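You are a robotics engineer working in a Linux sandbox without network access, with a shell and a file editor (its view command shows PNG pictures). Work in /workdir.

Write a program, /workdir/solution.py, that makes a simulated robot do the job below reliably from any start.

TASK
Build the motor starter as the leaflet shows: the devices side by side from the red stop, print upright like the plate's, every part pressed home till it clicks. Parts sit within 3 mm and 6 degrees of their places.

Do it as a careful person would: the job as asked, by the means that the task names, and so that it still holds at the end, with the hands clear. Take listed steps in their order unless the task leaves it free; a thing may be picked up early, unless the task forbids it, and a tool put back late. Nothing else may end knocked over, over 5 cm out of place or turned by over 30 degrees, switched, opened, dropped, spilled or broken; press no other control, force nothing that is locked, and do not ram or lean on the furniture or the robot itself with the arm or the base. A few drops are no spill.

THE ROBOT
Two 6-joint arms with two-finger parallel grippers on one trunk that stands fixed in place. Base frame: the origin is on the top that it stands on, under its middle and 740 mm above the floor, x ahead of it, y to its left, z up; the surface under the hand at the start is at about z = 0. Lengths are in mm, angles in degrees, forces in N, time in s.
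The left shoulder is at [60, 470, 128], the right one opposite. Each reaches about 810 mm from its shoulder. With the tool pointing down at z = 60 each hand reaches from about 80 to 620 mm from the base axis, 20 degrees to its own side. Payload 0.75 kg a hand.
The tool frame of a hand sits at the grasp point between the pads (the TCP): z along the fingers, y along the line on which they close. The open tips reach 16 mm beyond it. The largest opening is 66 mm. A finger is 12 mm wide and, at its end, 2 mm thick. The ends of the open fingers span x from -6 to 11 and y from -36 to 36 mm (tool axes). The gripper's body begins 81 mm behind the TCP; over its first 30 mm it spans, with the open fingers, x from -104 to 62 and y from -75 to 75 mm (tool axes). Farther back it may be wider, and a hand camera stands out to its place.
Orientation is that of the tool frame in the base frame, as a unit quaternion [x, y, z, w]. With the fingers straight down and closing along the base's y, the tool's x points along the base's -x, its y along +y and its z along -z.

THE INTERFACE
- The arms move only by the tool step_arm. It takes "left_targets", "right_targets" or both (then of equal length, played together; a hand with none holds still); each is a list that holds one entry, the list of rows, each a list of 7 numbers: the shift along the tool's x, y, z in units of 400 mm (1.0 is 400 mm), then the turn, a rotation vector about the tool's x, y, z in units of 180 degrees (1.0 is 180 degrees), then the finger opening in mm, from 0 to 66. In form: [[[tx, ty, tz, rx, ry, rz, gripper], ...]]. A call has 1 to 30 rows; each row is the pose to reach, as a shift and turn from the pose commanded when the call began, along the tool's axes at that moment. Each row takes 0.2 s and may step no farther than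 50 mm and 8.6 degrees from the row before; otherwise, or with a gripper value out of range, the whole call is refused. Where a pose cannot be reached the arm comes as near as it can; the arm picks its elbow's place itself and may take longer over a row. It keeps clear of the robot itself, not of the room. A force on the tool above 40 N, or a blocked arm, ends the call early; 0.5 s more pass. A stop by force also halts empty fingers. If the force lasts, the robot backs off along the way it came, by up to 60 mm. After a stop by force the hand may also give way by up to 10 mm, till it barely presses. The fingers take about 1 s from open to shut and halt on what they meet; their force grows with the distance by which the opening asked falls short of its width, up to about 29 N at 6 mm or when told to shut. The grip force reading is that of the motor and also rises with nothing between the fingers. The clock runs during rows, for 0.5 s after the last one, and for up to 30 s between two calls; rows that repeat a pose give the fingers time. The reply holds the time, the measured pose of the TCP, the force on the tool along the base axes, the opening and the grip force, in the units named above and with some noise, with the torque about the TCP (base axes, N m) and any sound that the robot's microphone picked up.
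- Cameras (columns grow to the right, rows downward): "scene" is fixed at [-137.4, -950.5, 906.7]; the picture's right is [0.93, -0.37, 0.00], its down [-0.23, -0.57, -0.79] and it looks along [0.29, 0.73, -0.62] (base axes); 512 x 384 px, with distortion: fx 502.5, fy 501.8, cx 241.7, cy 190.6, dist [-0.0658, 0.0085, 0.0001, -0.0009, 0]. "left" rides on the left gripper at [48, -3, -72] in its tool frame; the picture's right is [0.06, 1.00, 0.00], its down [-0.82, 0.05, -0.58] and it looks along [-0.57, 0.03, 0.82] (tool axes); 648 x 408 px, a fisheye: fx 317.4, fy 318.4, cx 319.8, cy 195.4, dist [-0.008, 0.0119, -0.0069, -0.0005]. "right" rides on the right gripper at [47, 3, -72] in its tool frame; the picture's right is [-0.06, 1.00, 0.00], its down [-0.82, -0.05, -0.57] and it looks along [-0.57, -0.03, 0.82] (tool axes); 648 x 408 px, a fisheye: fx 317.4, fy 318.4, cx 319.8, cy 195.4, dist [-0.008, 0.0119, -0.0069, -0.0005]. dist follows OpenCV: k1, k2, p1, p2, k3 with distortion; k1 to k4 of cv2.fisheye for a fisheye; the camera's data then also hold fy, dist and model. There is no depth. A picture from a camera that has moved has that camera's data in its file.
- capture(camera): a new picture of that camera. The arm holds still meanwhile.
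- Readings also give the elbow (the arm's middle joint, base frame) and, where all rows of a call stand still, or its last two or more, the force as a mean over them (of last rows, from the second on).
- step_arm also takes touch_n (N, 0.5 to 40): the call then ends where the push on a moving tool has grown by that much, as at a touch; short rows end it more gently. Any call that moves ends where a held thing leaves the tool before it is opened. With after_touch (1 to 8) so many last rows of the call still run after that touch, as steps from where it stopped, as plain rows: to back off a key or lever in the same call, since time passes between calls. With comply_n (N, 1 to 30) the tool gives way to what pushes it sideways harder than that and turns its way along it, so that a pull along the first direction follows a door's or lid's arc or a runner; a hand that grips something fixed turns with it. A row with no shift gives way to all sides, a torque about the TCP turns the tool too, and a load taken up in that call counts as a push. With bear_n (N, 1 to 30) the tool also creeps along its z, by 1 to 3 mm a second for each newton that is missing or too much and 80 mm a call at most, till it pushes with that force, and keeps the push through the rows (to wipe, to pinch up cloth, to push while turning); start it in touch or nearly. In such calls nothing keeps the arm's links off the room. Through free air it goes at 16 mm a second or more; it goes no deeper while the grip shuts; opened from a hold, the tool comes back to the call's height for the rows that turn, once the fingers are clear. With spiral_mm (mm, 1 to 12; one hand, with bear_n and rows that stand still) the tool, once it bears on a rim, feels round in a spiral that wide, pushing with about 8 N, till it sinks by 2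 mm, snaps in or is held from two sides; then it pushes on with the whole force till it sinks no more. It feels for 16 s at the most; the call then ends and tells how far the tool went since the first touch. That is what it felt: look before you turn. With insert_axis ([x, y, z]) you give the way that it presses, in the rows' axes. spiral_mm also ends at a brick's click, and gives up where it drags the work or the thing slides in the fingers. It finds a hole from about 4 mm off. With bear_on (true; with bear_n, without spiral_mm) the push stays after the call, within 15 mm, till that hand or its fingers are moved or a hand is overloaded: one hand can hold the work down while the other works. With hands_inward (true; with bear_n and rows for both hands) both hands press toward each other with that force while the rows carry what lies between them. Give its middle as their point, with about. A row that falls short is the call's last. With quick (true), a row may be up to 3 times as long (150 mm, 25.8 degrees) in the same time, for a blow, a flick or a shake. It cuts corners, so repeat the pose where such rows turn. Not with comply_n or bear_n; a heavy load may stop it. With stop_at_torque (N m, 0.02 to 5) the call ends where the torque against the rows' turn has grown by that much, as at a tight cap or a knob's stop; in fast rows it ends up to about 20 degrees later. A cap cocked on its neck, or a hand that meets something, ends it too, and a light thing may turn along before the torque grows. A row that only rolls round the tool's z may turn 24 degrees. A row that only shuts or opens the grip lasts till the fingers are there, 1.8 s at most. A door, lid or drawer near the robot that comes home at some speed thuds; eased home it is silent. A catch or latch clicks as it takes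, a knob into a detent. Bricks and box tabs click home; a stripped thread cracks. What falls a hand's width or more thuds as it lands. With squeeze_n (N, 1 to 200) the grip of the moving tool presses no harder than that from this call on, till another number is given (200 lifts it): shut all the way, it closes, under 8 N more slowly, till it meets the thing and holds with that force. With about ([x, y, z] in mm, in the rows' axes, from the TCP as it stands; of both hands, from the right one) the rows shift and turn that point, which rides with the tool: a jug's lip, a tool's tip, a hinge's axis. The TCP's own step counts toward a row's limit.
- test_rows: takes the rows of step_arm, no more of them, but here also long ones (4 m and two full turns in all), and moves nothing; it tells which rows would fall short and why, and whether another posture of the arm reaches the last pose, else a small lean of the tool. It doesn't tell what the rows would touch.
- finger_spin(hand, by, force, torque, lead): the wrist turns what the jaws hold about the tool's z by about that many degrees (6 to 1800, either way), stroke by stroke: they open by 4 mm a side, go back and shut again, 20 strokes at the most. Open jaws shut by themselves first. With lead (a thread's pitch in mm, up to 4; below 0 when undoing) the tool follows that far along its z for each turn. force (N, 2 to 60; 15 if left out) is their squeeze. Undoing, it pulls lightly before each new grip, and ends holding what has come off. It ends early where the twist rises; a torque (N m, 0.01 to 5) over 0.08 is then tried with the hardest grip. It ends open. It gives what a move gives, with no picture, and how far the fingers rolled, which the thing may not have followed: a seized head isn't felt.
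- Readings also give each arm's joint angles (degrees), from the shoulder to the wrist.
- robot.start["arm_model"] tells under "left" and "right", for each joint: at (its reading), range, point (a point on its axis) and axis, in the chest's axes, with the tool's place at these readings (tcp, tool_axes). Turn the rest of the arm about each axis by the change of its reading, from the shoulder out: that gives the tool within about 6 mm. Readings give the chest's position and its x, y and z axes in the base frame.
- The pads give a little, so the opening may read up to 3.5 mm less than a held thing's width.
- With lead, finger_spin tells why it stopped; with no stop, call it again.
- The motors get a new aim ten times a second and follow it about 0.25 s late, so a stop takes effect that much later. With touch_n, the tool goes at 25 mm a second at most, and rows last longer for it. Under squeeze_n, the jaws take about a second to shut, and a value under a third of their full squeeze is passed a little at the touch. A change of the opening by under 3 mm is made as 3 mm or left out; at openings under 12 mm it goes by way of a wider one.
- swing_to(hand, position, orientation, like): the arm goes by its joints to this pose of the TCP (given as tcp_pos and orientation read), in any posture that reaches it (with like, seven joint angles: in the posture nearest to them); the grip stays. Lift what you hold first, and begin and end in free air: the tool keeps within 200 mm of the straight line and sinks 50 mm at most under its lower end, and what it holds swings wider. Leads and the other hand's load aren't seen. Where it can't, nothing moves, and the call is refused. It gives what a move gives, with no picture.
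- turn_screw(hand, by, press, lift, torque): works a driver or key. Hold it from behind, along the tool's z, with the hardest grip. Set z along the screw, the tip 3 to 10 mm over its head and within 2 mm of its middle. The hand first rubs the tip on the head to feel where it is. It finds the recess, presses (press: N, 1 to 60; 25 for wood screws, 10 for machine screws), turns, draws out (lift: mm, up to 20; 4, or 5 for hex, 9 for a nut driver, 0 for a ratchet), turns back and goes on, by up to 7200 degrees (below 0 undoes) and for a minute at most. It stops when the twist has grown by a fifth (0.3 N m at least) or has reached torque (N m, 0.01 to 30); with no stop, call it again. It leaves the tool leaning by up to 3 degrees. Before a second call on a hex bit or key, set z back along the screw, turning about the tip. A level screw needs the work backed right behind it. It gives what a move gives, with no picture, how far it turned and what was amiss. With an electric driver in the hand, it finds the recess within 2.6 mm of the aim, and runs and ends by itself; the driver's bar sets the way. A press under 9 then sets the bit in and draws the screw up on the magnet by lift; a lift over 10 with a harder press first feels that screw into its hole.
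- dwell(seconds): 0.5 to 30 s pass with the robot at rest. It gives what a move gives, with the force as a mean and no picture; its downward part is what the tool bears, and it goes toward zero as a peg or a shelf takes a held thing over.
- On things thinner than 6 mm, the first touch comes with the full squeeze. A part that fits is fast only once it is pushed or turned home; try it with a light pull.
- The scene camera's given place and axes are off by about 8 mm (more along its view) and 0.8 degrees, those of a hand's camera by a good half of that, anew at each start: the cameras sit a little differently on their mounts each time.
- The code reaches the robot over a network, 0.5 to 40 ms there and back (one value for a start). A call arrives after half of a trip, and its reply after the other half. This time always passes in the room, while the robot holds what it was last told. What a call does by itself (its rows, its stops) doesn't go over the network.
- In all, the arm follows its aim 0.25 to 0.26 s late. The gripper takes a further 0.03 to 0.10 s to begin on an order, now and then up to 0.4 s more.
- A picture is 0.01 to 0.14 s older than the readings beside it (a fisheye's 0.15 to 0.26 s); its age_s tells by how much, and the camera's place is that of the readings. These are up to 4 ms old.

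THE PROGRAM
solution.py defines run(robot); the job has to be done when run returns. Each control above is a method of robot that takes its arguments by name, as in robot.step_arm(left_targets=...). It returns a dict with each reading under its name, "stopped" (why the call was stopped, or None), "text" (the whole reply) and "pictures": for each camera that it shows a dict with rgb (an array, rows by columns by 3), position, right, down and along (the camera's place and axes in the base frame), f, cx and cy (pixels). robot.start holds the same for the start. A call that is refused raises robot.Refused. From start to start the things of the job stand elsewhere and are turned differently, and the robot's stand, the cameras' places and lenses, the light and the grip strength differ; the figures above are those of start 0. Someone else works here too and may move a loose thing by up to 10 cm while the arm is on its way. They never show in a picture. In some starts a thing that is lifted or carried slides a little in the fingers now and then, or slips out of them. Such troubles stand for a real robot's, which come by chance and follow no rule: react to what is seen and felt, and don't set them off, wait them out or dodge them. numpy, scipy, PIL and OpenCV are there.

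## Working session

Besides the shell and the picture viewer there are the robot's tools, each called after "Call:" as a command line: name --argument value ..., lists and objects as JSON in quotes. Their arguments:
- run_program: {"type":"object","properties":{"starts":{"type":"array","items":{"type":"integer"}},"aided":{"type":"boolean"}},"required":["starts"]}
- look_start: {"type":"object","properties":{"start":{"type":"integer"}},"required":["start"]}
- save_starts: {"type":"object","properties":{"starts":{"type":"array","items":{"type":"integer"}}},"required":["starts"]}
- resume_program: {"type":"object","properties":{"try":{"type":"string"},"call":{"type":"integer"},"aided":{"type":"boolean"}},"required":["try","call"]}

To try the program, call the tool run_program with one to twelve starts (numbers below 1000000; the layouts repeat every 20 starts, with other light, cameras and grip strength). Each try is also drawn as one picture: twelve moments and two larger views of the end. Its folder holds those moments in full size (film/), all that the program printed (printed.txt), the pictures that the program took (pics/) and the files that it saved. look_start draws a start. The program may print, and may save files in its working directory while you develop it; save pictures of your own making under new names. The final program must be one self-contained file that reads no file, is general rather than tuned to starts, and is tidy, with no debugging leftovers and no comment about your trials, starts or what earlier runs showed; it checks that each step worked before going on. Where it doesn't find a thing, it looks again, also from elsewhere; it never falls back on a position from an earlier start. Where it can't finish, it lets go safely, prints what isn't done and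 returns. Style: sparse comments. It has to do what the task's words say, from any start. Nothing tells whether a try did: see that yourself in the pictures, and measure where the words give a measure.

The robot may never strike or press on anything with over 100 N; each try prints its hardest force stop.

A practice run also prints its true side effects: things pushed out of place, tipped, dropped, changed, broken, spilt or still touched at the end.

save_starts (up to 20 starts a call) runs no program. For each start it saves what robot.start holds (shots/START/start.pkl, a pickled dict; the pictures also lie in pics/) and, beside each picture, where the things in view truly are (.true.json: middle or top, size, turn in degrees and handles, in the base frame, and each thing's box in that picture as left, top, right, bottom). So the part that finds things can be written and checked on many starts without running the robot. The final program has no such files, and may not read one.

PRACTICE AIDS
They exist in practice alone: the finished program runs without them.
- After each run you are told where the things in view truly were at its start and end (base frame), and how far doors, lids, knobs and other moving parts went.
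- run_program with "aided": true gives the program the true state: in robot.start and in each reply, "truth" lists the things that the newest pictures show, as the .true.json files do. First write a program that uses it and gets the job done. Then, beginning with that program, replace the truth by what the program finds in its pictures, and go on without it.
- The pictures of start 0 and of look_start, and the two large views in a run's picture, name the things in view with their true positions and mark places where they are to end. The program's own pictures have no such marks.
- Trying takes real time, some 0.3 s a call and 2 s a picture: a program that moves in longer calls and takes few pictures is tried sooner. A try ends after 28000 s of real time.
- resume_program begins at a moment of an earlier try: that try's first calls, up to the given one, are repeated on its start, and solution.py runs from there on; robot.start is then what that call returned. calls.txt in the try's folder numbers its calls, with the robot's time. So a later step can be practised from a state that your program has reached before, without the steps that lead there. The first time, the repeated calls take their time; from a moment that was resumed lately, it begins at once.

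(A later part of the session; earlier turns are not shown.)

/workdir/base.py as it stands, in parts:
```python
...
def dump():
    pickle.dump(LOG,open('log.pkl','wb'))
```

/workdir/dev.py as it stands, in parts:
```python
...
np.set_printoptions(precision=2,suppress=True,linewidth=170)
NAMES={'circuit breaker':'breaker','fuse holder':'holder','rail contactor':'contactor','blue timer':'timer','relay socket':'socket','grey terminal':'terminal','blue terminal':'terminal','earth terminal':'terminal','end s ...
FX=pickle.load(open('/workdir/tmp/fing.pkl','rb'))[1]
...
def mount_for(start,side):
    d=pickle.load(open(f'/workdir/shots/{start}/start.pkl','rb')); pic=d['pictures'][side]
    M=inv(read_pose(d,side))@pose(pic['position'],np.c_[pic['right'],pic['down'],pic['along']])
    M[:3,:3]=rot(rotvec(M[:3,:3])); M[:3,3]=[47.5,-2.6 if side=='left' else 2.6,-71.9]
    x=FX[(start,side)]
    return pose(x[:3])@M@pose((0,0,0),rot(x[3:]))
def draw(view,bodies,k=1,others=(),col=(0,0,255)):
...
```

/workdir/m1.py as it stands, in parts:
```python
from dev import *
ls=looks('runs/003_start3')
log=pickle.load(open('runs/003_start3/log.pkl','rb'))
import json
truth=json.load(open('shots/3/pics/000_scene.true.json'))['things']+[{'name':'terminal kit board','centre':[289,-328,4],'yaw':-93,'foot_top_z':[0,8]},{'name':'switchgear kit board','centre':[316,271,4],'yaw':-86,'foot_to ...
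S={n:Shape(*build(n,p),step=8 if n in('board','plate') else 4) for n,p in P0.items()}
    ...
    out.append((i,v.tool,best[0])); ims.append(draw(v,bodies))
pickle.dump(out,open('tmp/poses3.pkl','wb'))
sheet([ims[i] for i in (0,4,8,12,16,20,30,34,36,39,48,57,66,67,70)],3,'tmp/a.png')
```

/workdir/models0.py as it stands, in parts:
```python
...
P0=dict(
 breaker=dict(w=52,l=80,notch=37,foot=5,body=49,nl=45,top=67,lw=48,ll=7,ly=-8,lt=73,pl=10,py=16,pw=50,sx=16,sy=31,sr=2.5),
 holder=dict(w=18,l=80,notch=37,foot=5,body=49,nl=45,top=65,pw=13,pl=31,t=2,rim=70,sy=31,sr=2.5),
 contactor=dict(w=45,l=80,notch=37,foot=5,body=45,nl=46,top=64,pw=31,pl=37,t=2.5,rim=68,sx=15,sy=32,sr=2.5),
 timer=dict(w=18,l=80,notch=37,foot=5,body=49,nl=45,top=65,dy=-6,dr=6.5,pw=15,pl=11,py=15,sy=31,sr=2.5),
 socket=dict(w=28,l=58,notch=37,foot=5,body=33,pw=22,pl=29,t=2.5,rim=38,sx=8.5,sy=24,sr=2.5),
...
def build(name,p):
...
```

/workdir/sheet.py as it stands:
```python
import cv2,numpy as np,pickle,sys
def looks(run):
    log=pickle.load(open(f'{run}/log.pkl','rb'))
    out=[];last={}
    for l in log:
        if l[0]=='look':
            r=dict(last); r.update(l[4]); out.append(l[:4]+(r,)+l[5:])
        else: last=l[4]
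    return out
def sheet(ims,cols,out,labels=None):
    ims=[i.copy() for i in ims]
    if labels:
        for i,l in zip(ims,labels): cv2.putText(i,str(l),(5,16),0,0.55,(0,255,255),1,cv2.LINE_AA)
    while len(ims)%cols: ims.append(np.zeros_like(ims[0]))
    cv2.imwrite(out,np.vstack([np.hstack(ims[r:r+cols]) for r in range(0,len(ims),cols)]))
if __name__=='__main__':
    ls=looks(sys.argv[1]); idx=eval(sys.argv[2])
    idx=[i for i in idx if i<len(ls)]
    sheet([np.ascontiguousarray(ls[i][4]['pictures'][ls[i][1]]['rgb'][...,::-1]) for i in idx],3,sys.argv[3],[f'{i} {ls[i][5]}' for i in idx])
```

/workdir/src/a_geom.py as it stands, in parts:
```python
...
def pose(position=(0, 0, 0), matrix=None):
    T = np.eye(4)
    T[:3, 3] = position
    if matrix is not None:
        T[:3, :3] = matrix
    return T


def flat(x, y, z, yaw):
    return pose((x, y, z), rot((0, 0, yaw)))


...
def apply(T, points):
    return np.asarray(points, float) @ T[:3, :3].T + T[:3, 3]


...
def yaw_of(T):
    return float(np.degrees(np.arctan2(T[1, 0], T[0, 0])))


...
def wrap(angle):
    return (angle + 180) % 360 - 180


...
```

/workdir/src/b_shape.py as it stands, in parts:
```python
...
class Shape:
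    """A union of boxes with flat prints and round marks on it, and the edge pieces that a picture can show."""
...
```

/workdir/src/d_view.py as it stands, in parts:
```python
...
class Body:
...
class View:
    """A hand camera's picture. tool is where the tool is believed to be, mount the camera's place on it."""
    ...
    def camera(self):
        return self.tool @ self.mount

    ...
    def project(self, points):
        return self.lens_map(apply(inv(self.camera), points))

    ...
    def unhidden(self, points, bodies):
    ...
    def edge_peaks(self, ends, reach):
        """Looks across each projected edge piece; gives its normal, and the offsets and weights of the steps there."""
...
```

View /workdir/tmp/a.png

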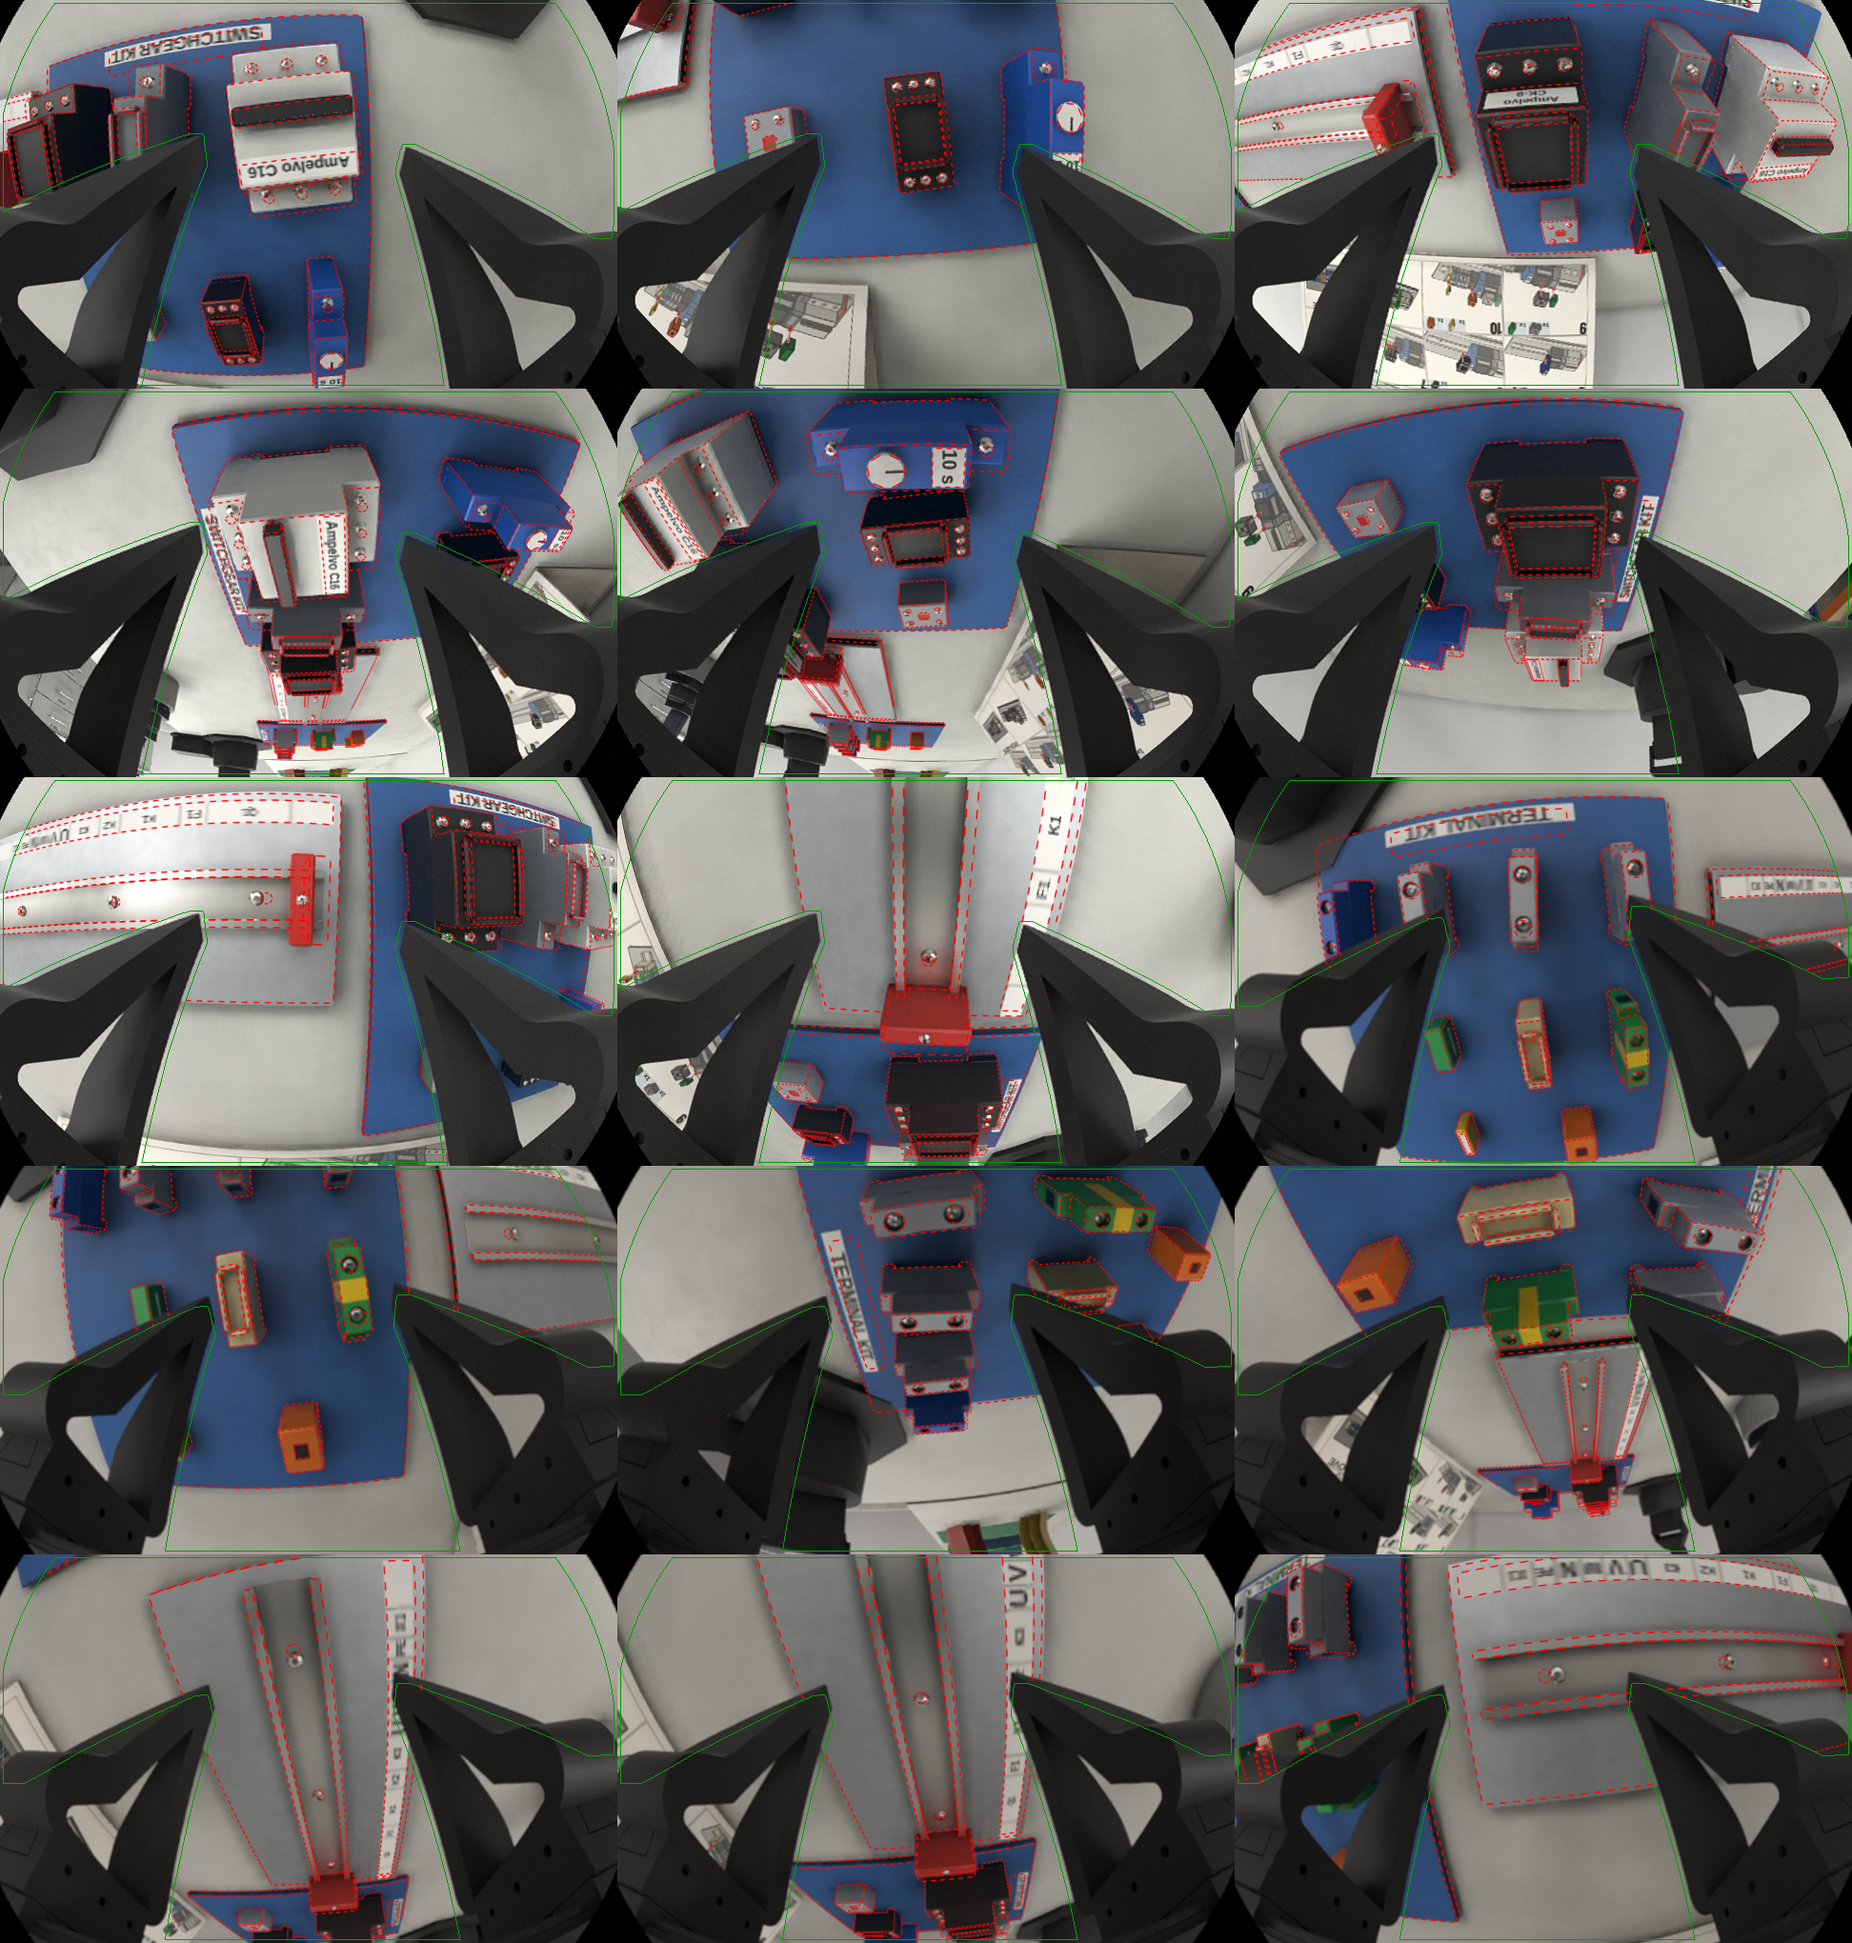

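```bash
cd /workdir; cat > ba.py <<'EOF'
from dev import *
import json, scipy.sparse as sp, scipy.sparse.linalg as spl, copy
def anchors(shape):
    mid=shape.edges.mean(1); src=-np.ones(len(mid),int); t=np.zeros((len(mid),3))
    for i,(lo,hi) in enumerate(zip(shape.lo,shape.hi)):
        on=(np.abs(mid-lo)<1e-6)|(np.abs(mid-hi)<1e-6); ins=((mid>lo-1e-6)&(mid<hi+1e-6)).all(1)
        k=(on.sum(1)>=2)&ins&(src<0); src[k]=i; t[k]=(mid[k]-lo)/np.maximum(hi-lo,1e-9)
    for j in np.where(src<0)[0]:
        r=np.argmin(np.abs(norm(shape.rings[:,:3]-mid[j],axis=1)-shape.rings[:,3])); src[j]=-2-r; t[j]=(mid[j]-shape.rings[r,:3])/shape.rings[r,3]
    return src,t
def mids(parts,src,t):
    lo,hi,_=(np.array(v,float) for v in zip(*parts[0],*parts[1])); rings=np.array(parts[2],float).reshape(-1,4)
    out=np.zeros((len(src),3)); k=src>=0
    out[k]=lo[src[k]]+t[k]*(hi-lo)[src[k]]
    if (~k).any(): out[~k]=rings[-2-src[~k],:3]+t[~k]*rings[-2-src[~k],3:]
    return out
def run_ba(P,build,scenes,reaches,fixed=()):
    # scenes: list of (bodies, views)
    keys=[(n,k) for n in P for k in P[n] if (n,k) not in fixed]; col={k:i for i,k in enumerate(keys)}
    Pstart=copy.deepcopy(P)
    for reach in reaches:
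        S={n:Shape(*build(n,p),step=8 if n in('board','plate') else 4) for n,p in P.items()}
        D={}
        for n in P:
            src,t=anchors(S[n]); m0=mids(S[n].parts,src,t)
            D[n]=[(col[(n,k)],(mids(build(n,{**P[n],k:P[n][k]+.01}),src,t)-m0)/.01) for k in P[n] if (n,k) in col]
        nv=len(keys); blocks=[]; idx={}
        for bodies,views in scenes:
            for b in bodies: b.shape=S[b.name]; idx[id(b)]=nv; nv+=3
            for v in views: idx[id(v)]=nv; nv+=6
        rows=[];cols=[];vals=[];PL=[];W=[];n0=0
        for bodies,views in scenes:
          for v in views:
            for b in bodies:
                e=apply(b.T,b.shape.edges); ends=v.project(e)
                k=np.where((norm(ends[:,1]-ends[:,0],axis=1)>2.5)&(norm(e.mean(1)-v.camera[:3,3],axis=1)<(420 if b.name in('board','plate') else 260)))[0]
                if len(k): k=k[v.unhidden(e[k].mean(1),bodies)]
                if len(k)<3: continue
                n,pl,w=v.edge_peaks(ends[k],reach); p=e[k].mean(1); base=v.project(p)
                G=np.stack([((v.project(p+.01*a)-base)*n).sum(1)/.01 for a in np.eye(3)],1)
                def put(c,val): rows.append(n0+np.arange(len(k))); cols.append(np.full(len(k),c)); vals.append(val)
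                for c,dm in D[b.name]: put(c,(G*(dm[k]@b.T[:3,:3].T)).sum(1))
                c=idx[id(b)]; put(c,G[:,0]); put(c+1,G[:,1]); put(c+2,np.radians(np.cross(p-b.T[:3,3],G)[:,2]))
                c=idx[id(v)]; cr=np.radians(np.cross(p-v.tool[:3,3],G))
                for a in range(3): put(c+a,-G[:,a]); put(c+3+a,-cr[:,a])
                PL.append(pl);W.append(w);n0+=len(k)
        J=sp.csr_matrix((np.concatenate(vals),(np.concatenate(rows),np.concatenate(cols))),shape=(n0,nv)); PL=np.vstack(PL); W=np.vstack(W)
        prior=np.full(nv,1/4.); x0=np.zeros(nv)
        for bodies,views in scenes:
            for b in bodies:
                prior[idx[id(b)]:idx[id(b)]+3]=1e6 if b.name=='plate' else 10
                if not hasattr(b,'T0'): b.T0=b.T.copy()
                x0[idx[id(b)]:idx[id(b)]+3]=[*(b.T0-b.T)[:2,3],wrap(yaw_of(b.T0)-yaw_of(b.T))]
        x=np.zeros(nv)
        for width in np.geomspace(reach/2,max(reach/4,.7),5):
            miss=PL-(J@x)[:,None]; bel=W*np.exp(-.5*(miss/width)**2); tr=bel.sum(1)/(bel.sum(1)+.25); pull=(bel*miss).sum(1)/(bel.sum(1)+1e-9)
            A=J.T@sp.diags(tr/width**2)
            x+=np.linalg.solve((A@J).toarray()+np.diag(prior),A@pull-prior*(x-x0))
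        for k in keys: P[k[0]][k[1]]=float(P[k[0]][k[1]]+x[col[k]])
        for bodies,views in scenes:
            for b in bodies: c=idx[id(b)]; b.T=flat(b.T[0,3]+x[c],b.T[1,3]+x[c+1],b.T[2,3],yaw_of(b.T)+x[c+2])
            for v in views: c=idx[id(v)]; v.tool=pose(v.tool[:3,3]+x[c:c+3],rot(x[c+3:c+6])@v.tool[:3,:3])
        print(reach,n0,'support',bel.max(1).mean(),'rms',np.sqrt((tr*pull**2).sum()/tr.sum()),flush=True)
    for n in P: print(n,{k:round(v,2) for k,v in P[n].items()})
if __name__=='__main__':
    ls=looks('runs/003_start3')
    truth=json.load(open('shots/3/pics/000_scene.true.json'))['things']+[{'name':'terminal kit board','centre':[289,-328,4],'yaw':-93,'foot_top_z':[0,8]},{'name':'switchgear kit board','centre':[316,271,4],'yaw':-86,'foot_top_z':[0,8]}]
    bodies=[Body(None,flat(*t['centre'][:2],t['foot_top_z'][0],t['yaw']),NAMES[t['name']]) for t in truth]
    M={s:mount_for(3,s) for s in('left','right')}
    views=[View(ls[i][4]['pictures'][ls[i][1]],T,M[ls[i][1]],66) for i,T,s in pickle.load(open('tmp/poses3.pkl','rb'))]
    for v in views[36:]: v.clear=np.minimum(v.clear,np.roll(v.clear,-12,0))
    P=copy.deepcopy(P0)
    P['board'].update(pw=120,py=-130,pl=13); P['plate'].update(s0=-100,s2=100,sx=-130,pw=284,py=-57)
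    run_ba(P,build,[(bodies,views)],(8,8,6,5,4,4,3,3,3),fixed=[('board','w'),('board','l'),('board','h'),('plate','w'),('plate','l')])
    for b in bodies: print(b.name,b.T[:3,3],round(yaw_of(b.T),2))
    pickle.dump((P,[(b.name,b.T) for b in bodies],[v.camera for v in views]),open('tmp/ba3.pkl','wb'))
    def crop(i,x0,y0): return draw(views[i],bodies,3)[y0*3:y0*3+648,x0*3:x0*3+648]
    sheet([crop(12,200,30),crop(13,220,70),crop(14,210,40),crop(17,210,70),crop(4,230,50),crop(51,230,10),crop(39,200,40),crop(57,190,0),crop(34,230,110)],3,'tmp/a.png')
EOF
time python3 ba.py
```

```text
8 44154 support 0.7550032406003002 rms 0.7567639241642307
8 42855 support 0.7709241448017415 rms 0.7077145216489209
6 38400 support 0.7398277892914318 rms 0.6753263999695315
5 36900 support 0.7213111696171396 rms 0.6442977979156173
4 37160 support 0.6853706207784979 rms 0.6033562415135303
4 37322 support 0.686498084529778 rms 0.6006352358215622
3 37445 support 0.6273642956495165 rms 0.544433663838979
3 37313 support 0.6298902176112136 rms 0.5405913389031238
3 37283 support 0.6311288818593748 rms 0.5400945657340834
breaker {'w': 51.96, 'l': 80.54, 'notch': 39.29, 'foot': 5.98, 'body': 41.16, 'nl': 44.67, 'top': 63.92, 'lw': 47.66, 'll': 7.68, 'ly': -7.99, 'lt': 71.31, 'pl': 8.58, 'py': 17.89, 'pw': 51.93, 'sx': 17.22, 'sy': 31.15, 'sr': 0.69}
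holder {'w': 17.63, 'l': 79.89, 'notch': 39.94, 'foot': 6.11, 'body': 41.72, 'nl': 45.05, 'top': 63.94, 'pw': 14.28, 'pl': 32.43, 't': -0.12, 'rim': 68.86, 'sy': 32.29, 'sr': 1.97}
contactor {'w': 44.52, 'l': 79.73, 'notch': 37.06, 'foot': 6.35, 'body': 41.81, 'nl': 45.4, 'top': 63.08, 'pw': 33.2, 'pl': 38.24, 't': -0.04, 'rim': 65.75, 'sx': 15.32, 'sy': 31.64, 'sr': 2.9}
timer {'w': 17.63, 'l': 79.67, 'notch': 39.77, 'foot': 6.2, 'body': 41.4, 'nl': 44.78, 'top': 63.8, 'dy': -6.08, 'dr': 6.61, 'pw': 15.28, 'pl': 11.27, 'py': 15.27, 'sy': 30.4, 'sr': 1.29}
socket {'w': 27.42, 'l': 57.63, 'notch': 39.82, 'foot': 2.27, 'body': 31.89, 'pw': 24.26, 'pl': 31.22, 't': -0.13, 'rim': 35.33, 'sx': 8.13, 'sy': 23.9, 'sr': 2.45}
terminal {'w': 11.69, 'l': 49.5, 'notch': 39.31, 'foot': 6.7, 'body': 29.76, 'nl': 37.54, 'top': 46.18, 'sy': 11.1, 'sr': 3.8}
stop {'w': 13.87, 'l': 46.02, 'notch': 38.21, 'foot': 6.6, 'body': 31.49, 'pw': 10.58, 'pl': 30.3, 't': -0.02, 'rim': 35.97}
carrier {'w': 11.7, 'l': 29.38, 'h': 20.84}
aux {'w': 29.7, 'l': 35.97, 'h': 22.98, 'pw': 7.8, 'sx': 7.07, 'sy': 11.58, 'sr': 0.63}
relay {'w': 20.8, 'l': 27.97, 'h': 33.13, 'pw': 7.47, 'pl': 9.45}
marker {'w': 7.19, 'l': 27.46, 'h': 21.79, 'pw': 6.97, 'pl': 28.37}
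board {'w': 240, 'l': 280, 'h': 8, 'pw': 121.1, 'pl': 11.77, 'py': -130.59}
plate {'w': 300, 'l': 136, 'h': 11.02, 'rw': 278.72, 'rl': 34.98, 'rt': 18.98, 'fl': 4.9, 'sx': -127.67, 'sw': 11.68, 'sl': 45.7, 'st': 48.2, 'pw': 290.66, 'pl': 14.27, 'py': -54.33, 's0': -99.62, 's1': -0.62, 's2': 99.91, 'sr': 3.14, 'sz': 12.59}
breaker [243.23 337.81   8.  ] -83.16
holder [248.27 262.52   8.  ] -90.09
contactor [252.87 191.31   8.  ] -84.26
timer [373.26 358.43   8.  ] -88.17
socket [377.4  296.14   8.  ] -81.2
terminal [ 212.5  -242.82    8.  ] -89.66
terminal [ 209.76 -295.04    8.  ] -96.71
terminal [ 207.21 -347.37    8.  ] -90.99
terminal [ 204.37 -401.71    8.  ] -95.31
terminal [ 298.07 -247.14    8.  ] -87.61
stop [ 295.23 -302.48    8.  ] -89.85
carrier [ 292.12 -362.9     8.  ] -88.76
aux [382.64 213.62   8.  ] -82.11
relay [ 380.04 -281.67    8.  ] -88.89
marker [ 375.4  -367.38    8.  ] -89.2
plate [270. -25.   0.] -90.0
board [ 288.66 -327.48    0.  ] -92.99
board [316.26 272.03   0.  ] -86.3
real	0m17.845s
user	0m17.089s
sys	0m0.607s
```

View /workdir/tmp/a.png

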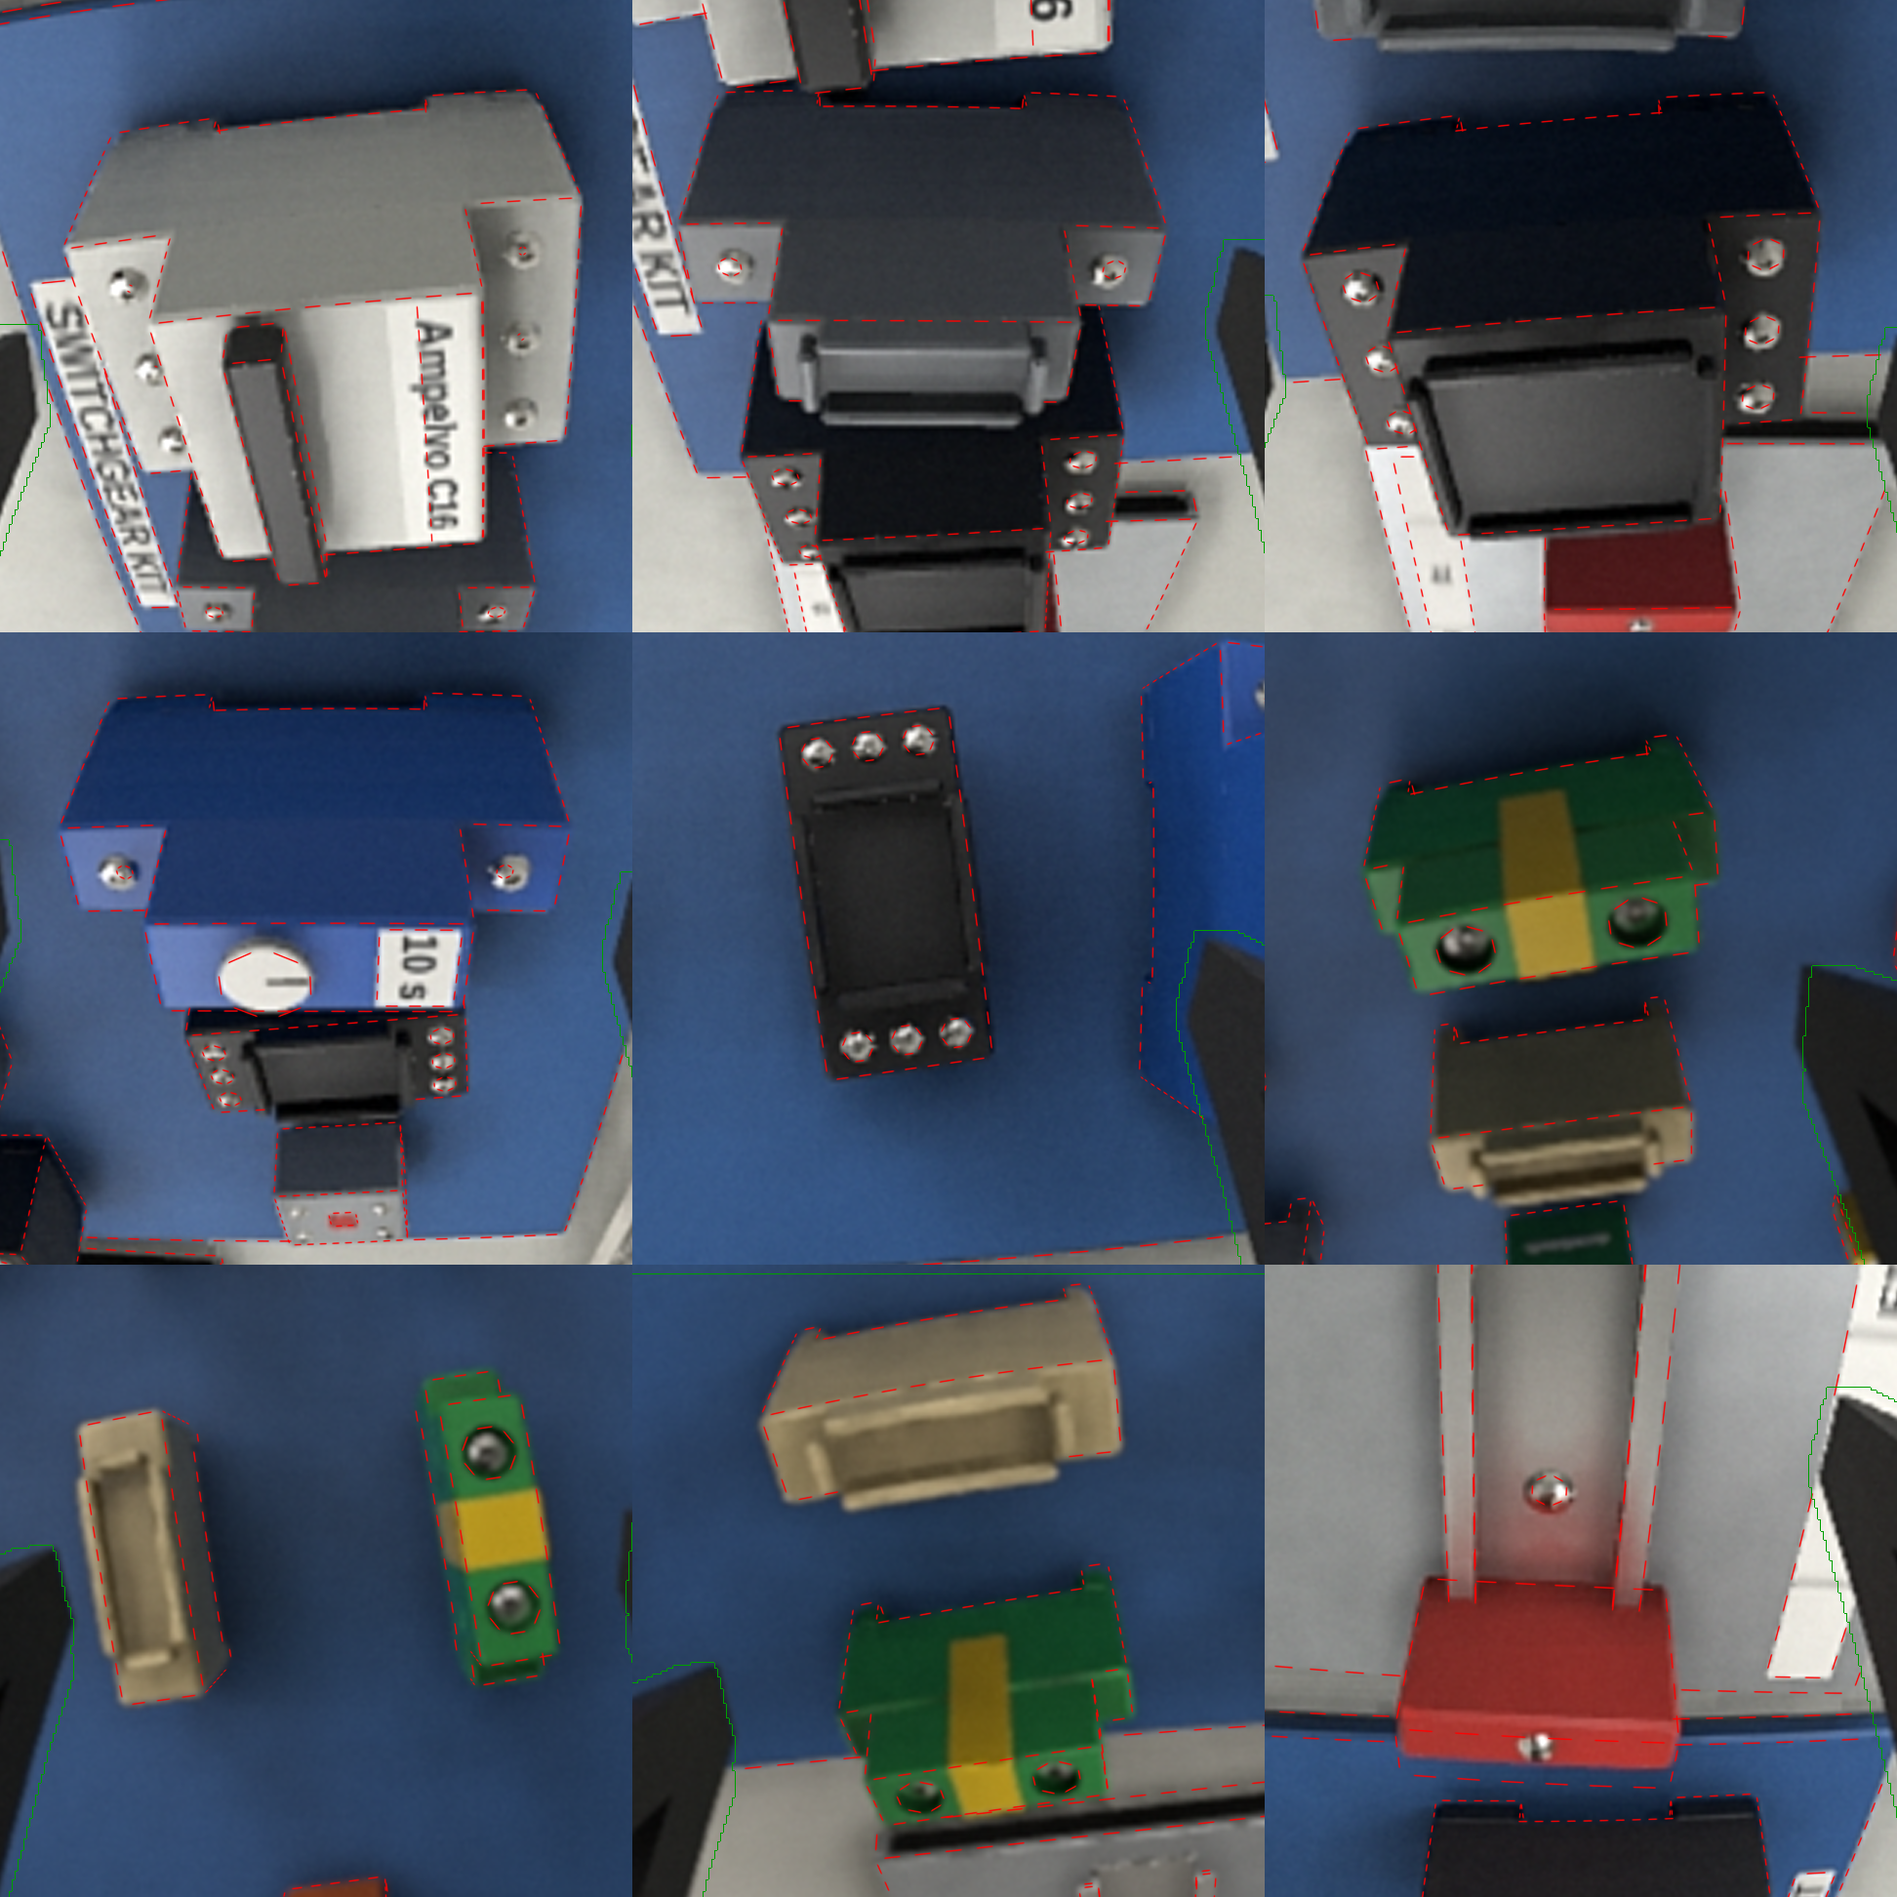

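```bash
cd /workdir && ls -la . src tmp runs && cat src/a_geom.py src/b_shape.py
```

```text
.:
total 88
drwxr-xr-x  8 agent agent 4096 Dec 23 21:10 .
drwxr-xr-x 22 root  root  4096 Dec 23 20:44 ..
-rw-r--r--  1 agent agent 5460 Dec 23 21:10 ba.py
-rw-r--r--  1 agent agent 1912 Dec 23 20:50 base.py
-rw-r--r--  1 agent agent 1794 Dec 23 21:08 dev.py
-rw-r--r--  1 agent agent  834 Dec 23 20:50 e1.py
-rw-r--r--  1 agent agent 1736 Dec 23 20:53 e2.py
-rw-r--r--  1 agent agent  923 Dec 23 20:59 e3.py
-rw-r--r--  1 agent agent 4197 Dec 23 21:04 fing.py
-rw-r--r--  1 agent agent 1525 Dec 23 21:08 m1.py
-rw-r--r--  1 agent agent 3047 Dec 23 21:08 models0.py
drwxr-xr-x  2 agent agent 4096 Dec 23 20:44 pics
drwxr-xr-x  6 agent agent 4096 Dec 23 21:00 runs
-rw-r--r--  1 agent agent  858 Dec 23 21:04 sheet.py
drwxr-xr-x 22 agent agent 4096 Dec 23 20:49 shots
-rw-r--r--  1 agent agent 2835 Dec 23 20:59 solution.py
drwxr-xr-x  2 agent agent 4096 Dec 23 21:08 src
drwxr-xr-x  3 agent agent 4096 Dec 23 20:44 start0
drwxr-xr-x  2 agent agent 4096 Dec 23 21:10 tmp
-rw-r--r--  1 agent agent 1696 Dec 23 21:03 tri.py

runs:
total 24
drwxr-xr-x 6 agent agent 4096 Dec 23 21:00 .
drwxr-xr-x 8 agent agent 4096 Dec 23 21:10 ..
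drwxr-xr-x 4 agent agent 4096 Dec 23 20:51 002_start0
drwxr-xr-x 4 agent agent 4096 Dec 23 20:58 003_start3
drwxr-xr-x 4 agent agent 4096 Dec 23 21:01 004_start18
drwxr-xr-x 4 agent agent 4096 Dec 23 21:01 004_start8

src:
total 24
drwxr-xr-x 2 agent agent 4096 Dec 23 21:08 .
drwxr-xr-x 8 agent agent 4096 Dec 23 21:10 ..
-rw-r--r-- 1 agent agent 1181 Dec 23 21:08 a_geom.py
-rw-r--r-- 1 agent agent 3008 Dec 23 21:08 b_shape.py
-rw-r--r-- 1 agent agent 6597 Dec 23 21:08 d_view.py

tmp:
total 13620
drwxr-xr-x 2 agent agent    4096 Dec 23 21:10 .
drwxr-xr-x 8 agent agent    4096 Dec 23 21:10 ..
-rw-r--r-- 1 agent agent 3421014 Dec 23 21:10 a.png
-rw-r--r-- 1 agent agent 2213683 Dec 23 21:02 b.png
-rw-r--r-- 1 agent agent   16625 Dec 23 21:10 ba3.pkl
-rw-r--r-- 1 agent agent    3877 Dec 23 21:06 fing.pkl
-rw-r--r-- 1 agent agent 4018862 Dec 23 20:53 left.png
-rw-r--r-- 1 agent agent   12924 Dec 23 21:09 poses3.pkl
-rw-r--r-- 1 agent agent 4234408 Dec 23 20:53 right.png
"""Builds the motor starter: finds the parts with the hand cameras, sets them on the rail and clicks them home."""
import cv2
import numpy as np
from scipy.optimize import least_squares
from scipy.spatial.transform import Rotation


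# ---------------------------------------------------------------- geometry

def rot(vector):
    return Rotation.from_rotvec(np.asarray(vector, float), degrees=True).as_matrix()


def rotvec(matrix):
    return Rotation.from_matrix(matrix).as_rotvec(degrees=True)


def pose(position=(0, 0, 0), matrix=None):
    T = np.eye(4)
    T[:3, 3] = position
    if matrix is not None:
        T[:3, :3] = matrix
    return T


def flat(x, y, z, yaw):
    return pose((x, y, z), rot((0, 0, yaw)))


def inv(T):
    return np.linalg.inv(T)


def apply(T, points):
    return np.asarray(points, float) @ T[:3, :3].T + T[:3, 3]


def motion(six):
    return pose(six[:3], rot(six[3:]))


def as_six(T):
    return np.r_[T[:3, 3], rotvec(T[:3, :3])]


def yaw_of(T):
    return float(np.degrees(np.arctan2(T[1, 0], T[0, 0])))


def shifted(T, shift):
    return pose(shift) @ T


def wrap(angle):
    return (angle + 180) % 360 - 180


norm = np.linalg.norm

# ---------------------------------------------------------------- shapes

def box(width, length, z0, z1, colour, x=0.0, y=0.0):
    return (x - width / 2, y - length / 2, z0), (x + width / 2, y + length / 2, z1), colour


class Shape:
    """A union of boxes with flat prints and round marks on it, and the edge pieces that a picture can show."""

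    def __init__(self, boxes, prints=(), rings=(), step=4.0):
        self.parts = boxes, prints, rings
        self.lo, self.hi, self.colour = (np.array(v, float) for v in zip(*boxes, *prints))
        self.solids = len(boxes)
        self.rings = np.array(rings, float).reshape(-1, 4)
        self.bounds = np.array([self.lo.min(0), self.hi.max(0)])
        pieces = [self.edge_pieces(i, axis, step) for i in range(len(self.lo)) for axis in range(3)]
        for x, y, z, radius in self.rings:
            angle = np.linspace(0, 2 * np.pi, 7)
            circle = np.c_[x + radius * 1.1 * np.cos(angle), y + radius * 1.1 * np.sin(angle), np.full(7, z)]
            pieces.append(np.stack([circle[:-1], circle[1:]], 1))
        pieces = np.concatenate(pieces)
        _, first = np.unique(np.round(pieces.mean(1) * 2), axis=0, return_index=True)
        self.edges = pieces[np.sort(first)]

    def inside(self, points, margin=0.0):
        """Index of the last box that holds each point, or -1."""
        n = len(self.lo) if margin else self.solids
        within = ((points[:, None] > self.lo[:n] - margin) & (points[:, None] < self.hi[:n] + margin)).all(2)
        return np.where(within.any(1), n - 1 - within[:, ::-1].argmax(1), -1)

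    def edge_pieces(self, i, axis, step):
        lo, hi = self.lo[i], self.hi[i]
        length = hi[axis] - lo[axis]
        if length < 2:
            return np.zeros((0, 2, 3))
        ticks = np.linspace(lo[axis] + 0.5, hi[axis] - 0.5, max(1, round(length / step)) + 1)
        u, v = (axis + 1) % 3, (axis + 2) % 3
        pieces = []
        for a in {lo[u], hi[u]}:
            for b in {lo[v], hi[v]}:
                line = np.zeros((len(ticks), 3))
                line[:, axis], line[:, u], line[:, v] = ticks, a, b
                pieces.append(np.stack([line[:-1], line[1:]], 1))
        pieces = np.concatenate(pieces)
        if i >= self.solids:
            return pieces
        around = np.array([self.inside(pieces.mean(1) + 0.3 * (a * np.eye(3)[u] + b * np.eye(3)[v])) >= 0
                           for a in (-1, 1) for b in (-1, 1)])
        return pieces[around.sum(0) % 2 == 1]

    def hits(self, origin, points):
        """For rays from origin to points: the share of the way at which each first meets the shape."""
        direction = points - origin
        direction = np.where(np.abs(direction) < 1e-9, 1e-9, direction)[:, None]
        a, b = (self.lo[:self.solids] - origin) / direction, (self.hi[:self.solids] - origin) / direction
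        enter, leave = np.minimum(a, b).max(2), np.maximum(a, b).min(2)
        return np.where((enter < leave) & (leave > 0), enter, np.inf).min(1)
```

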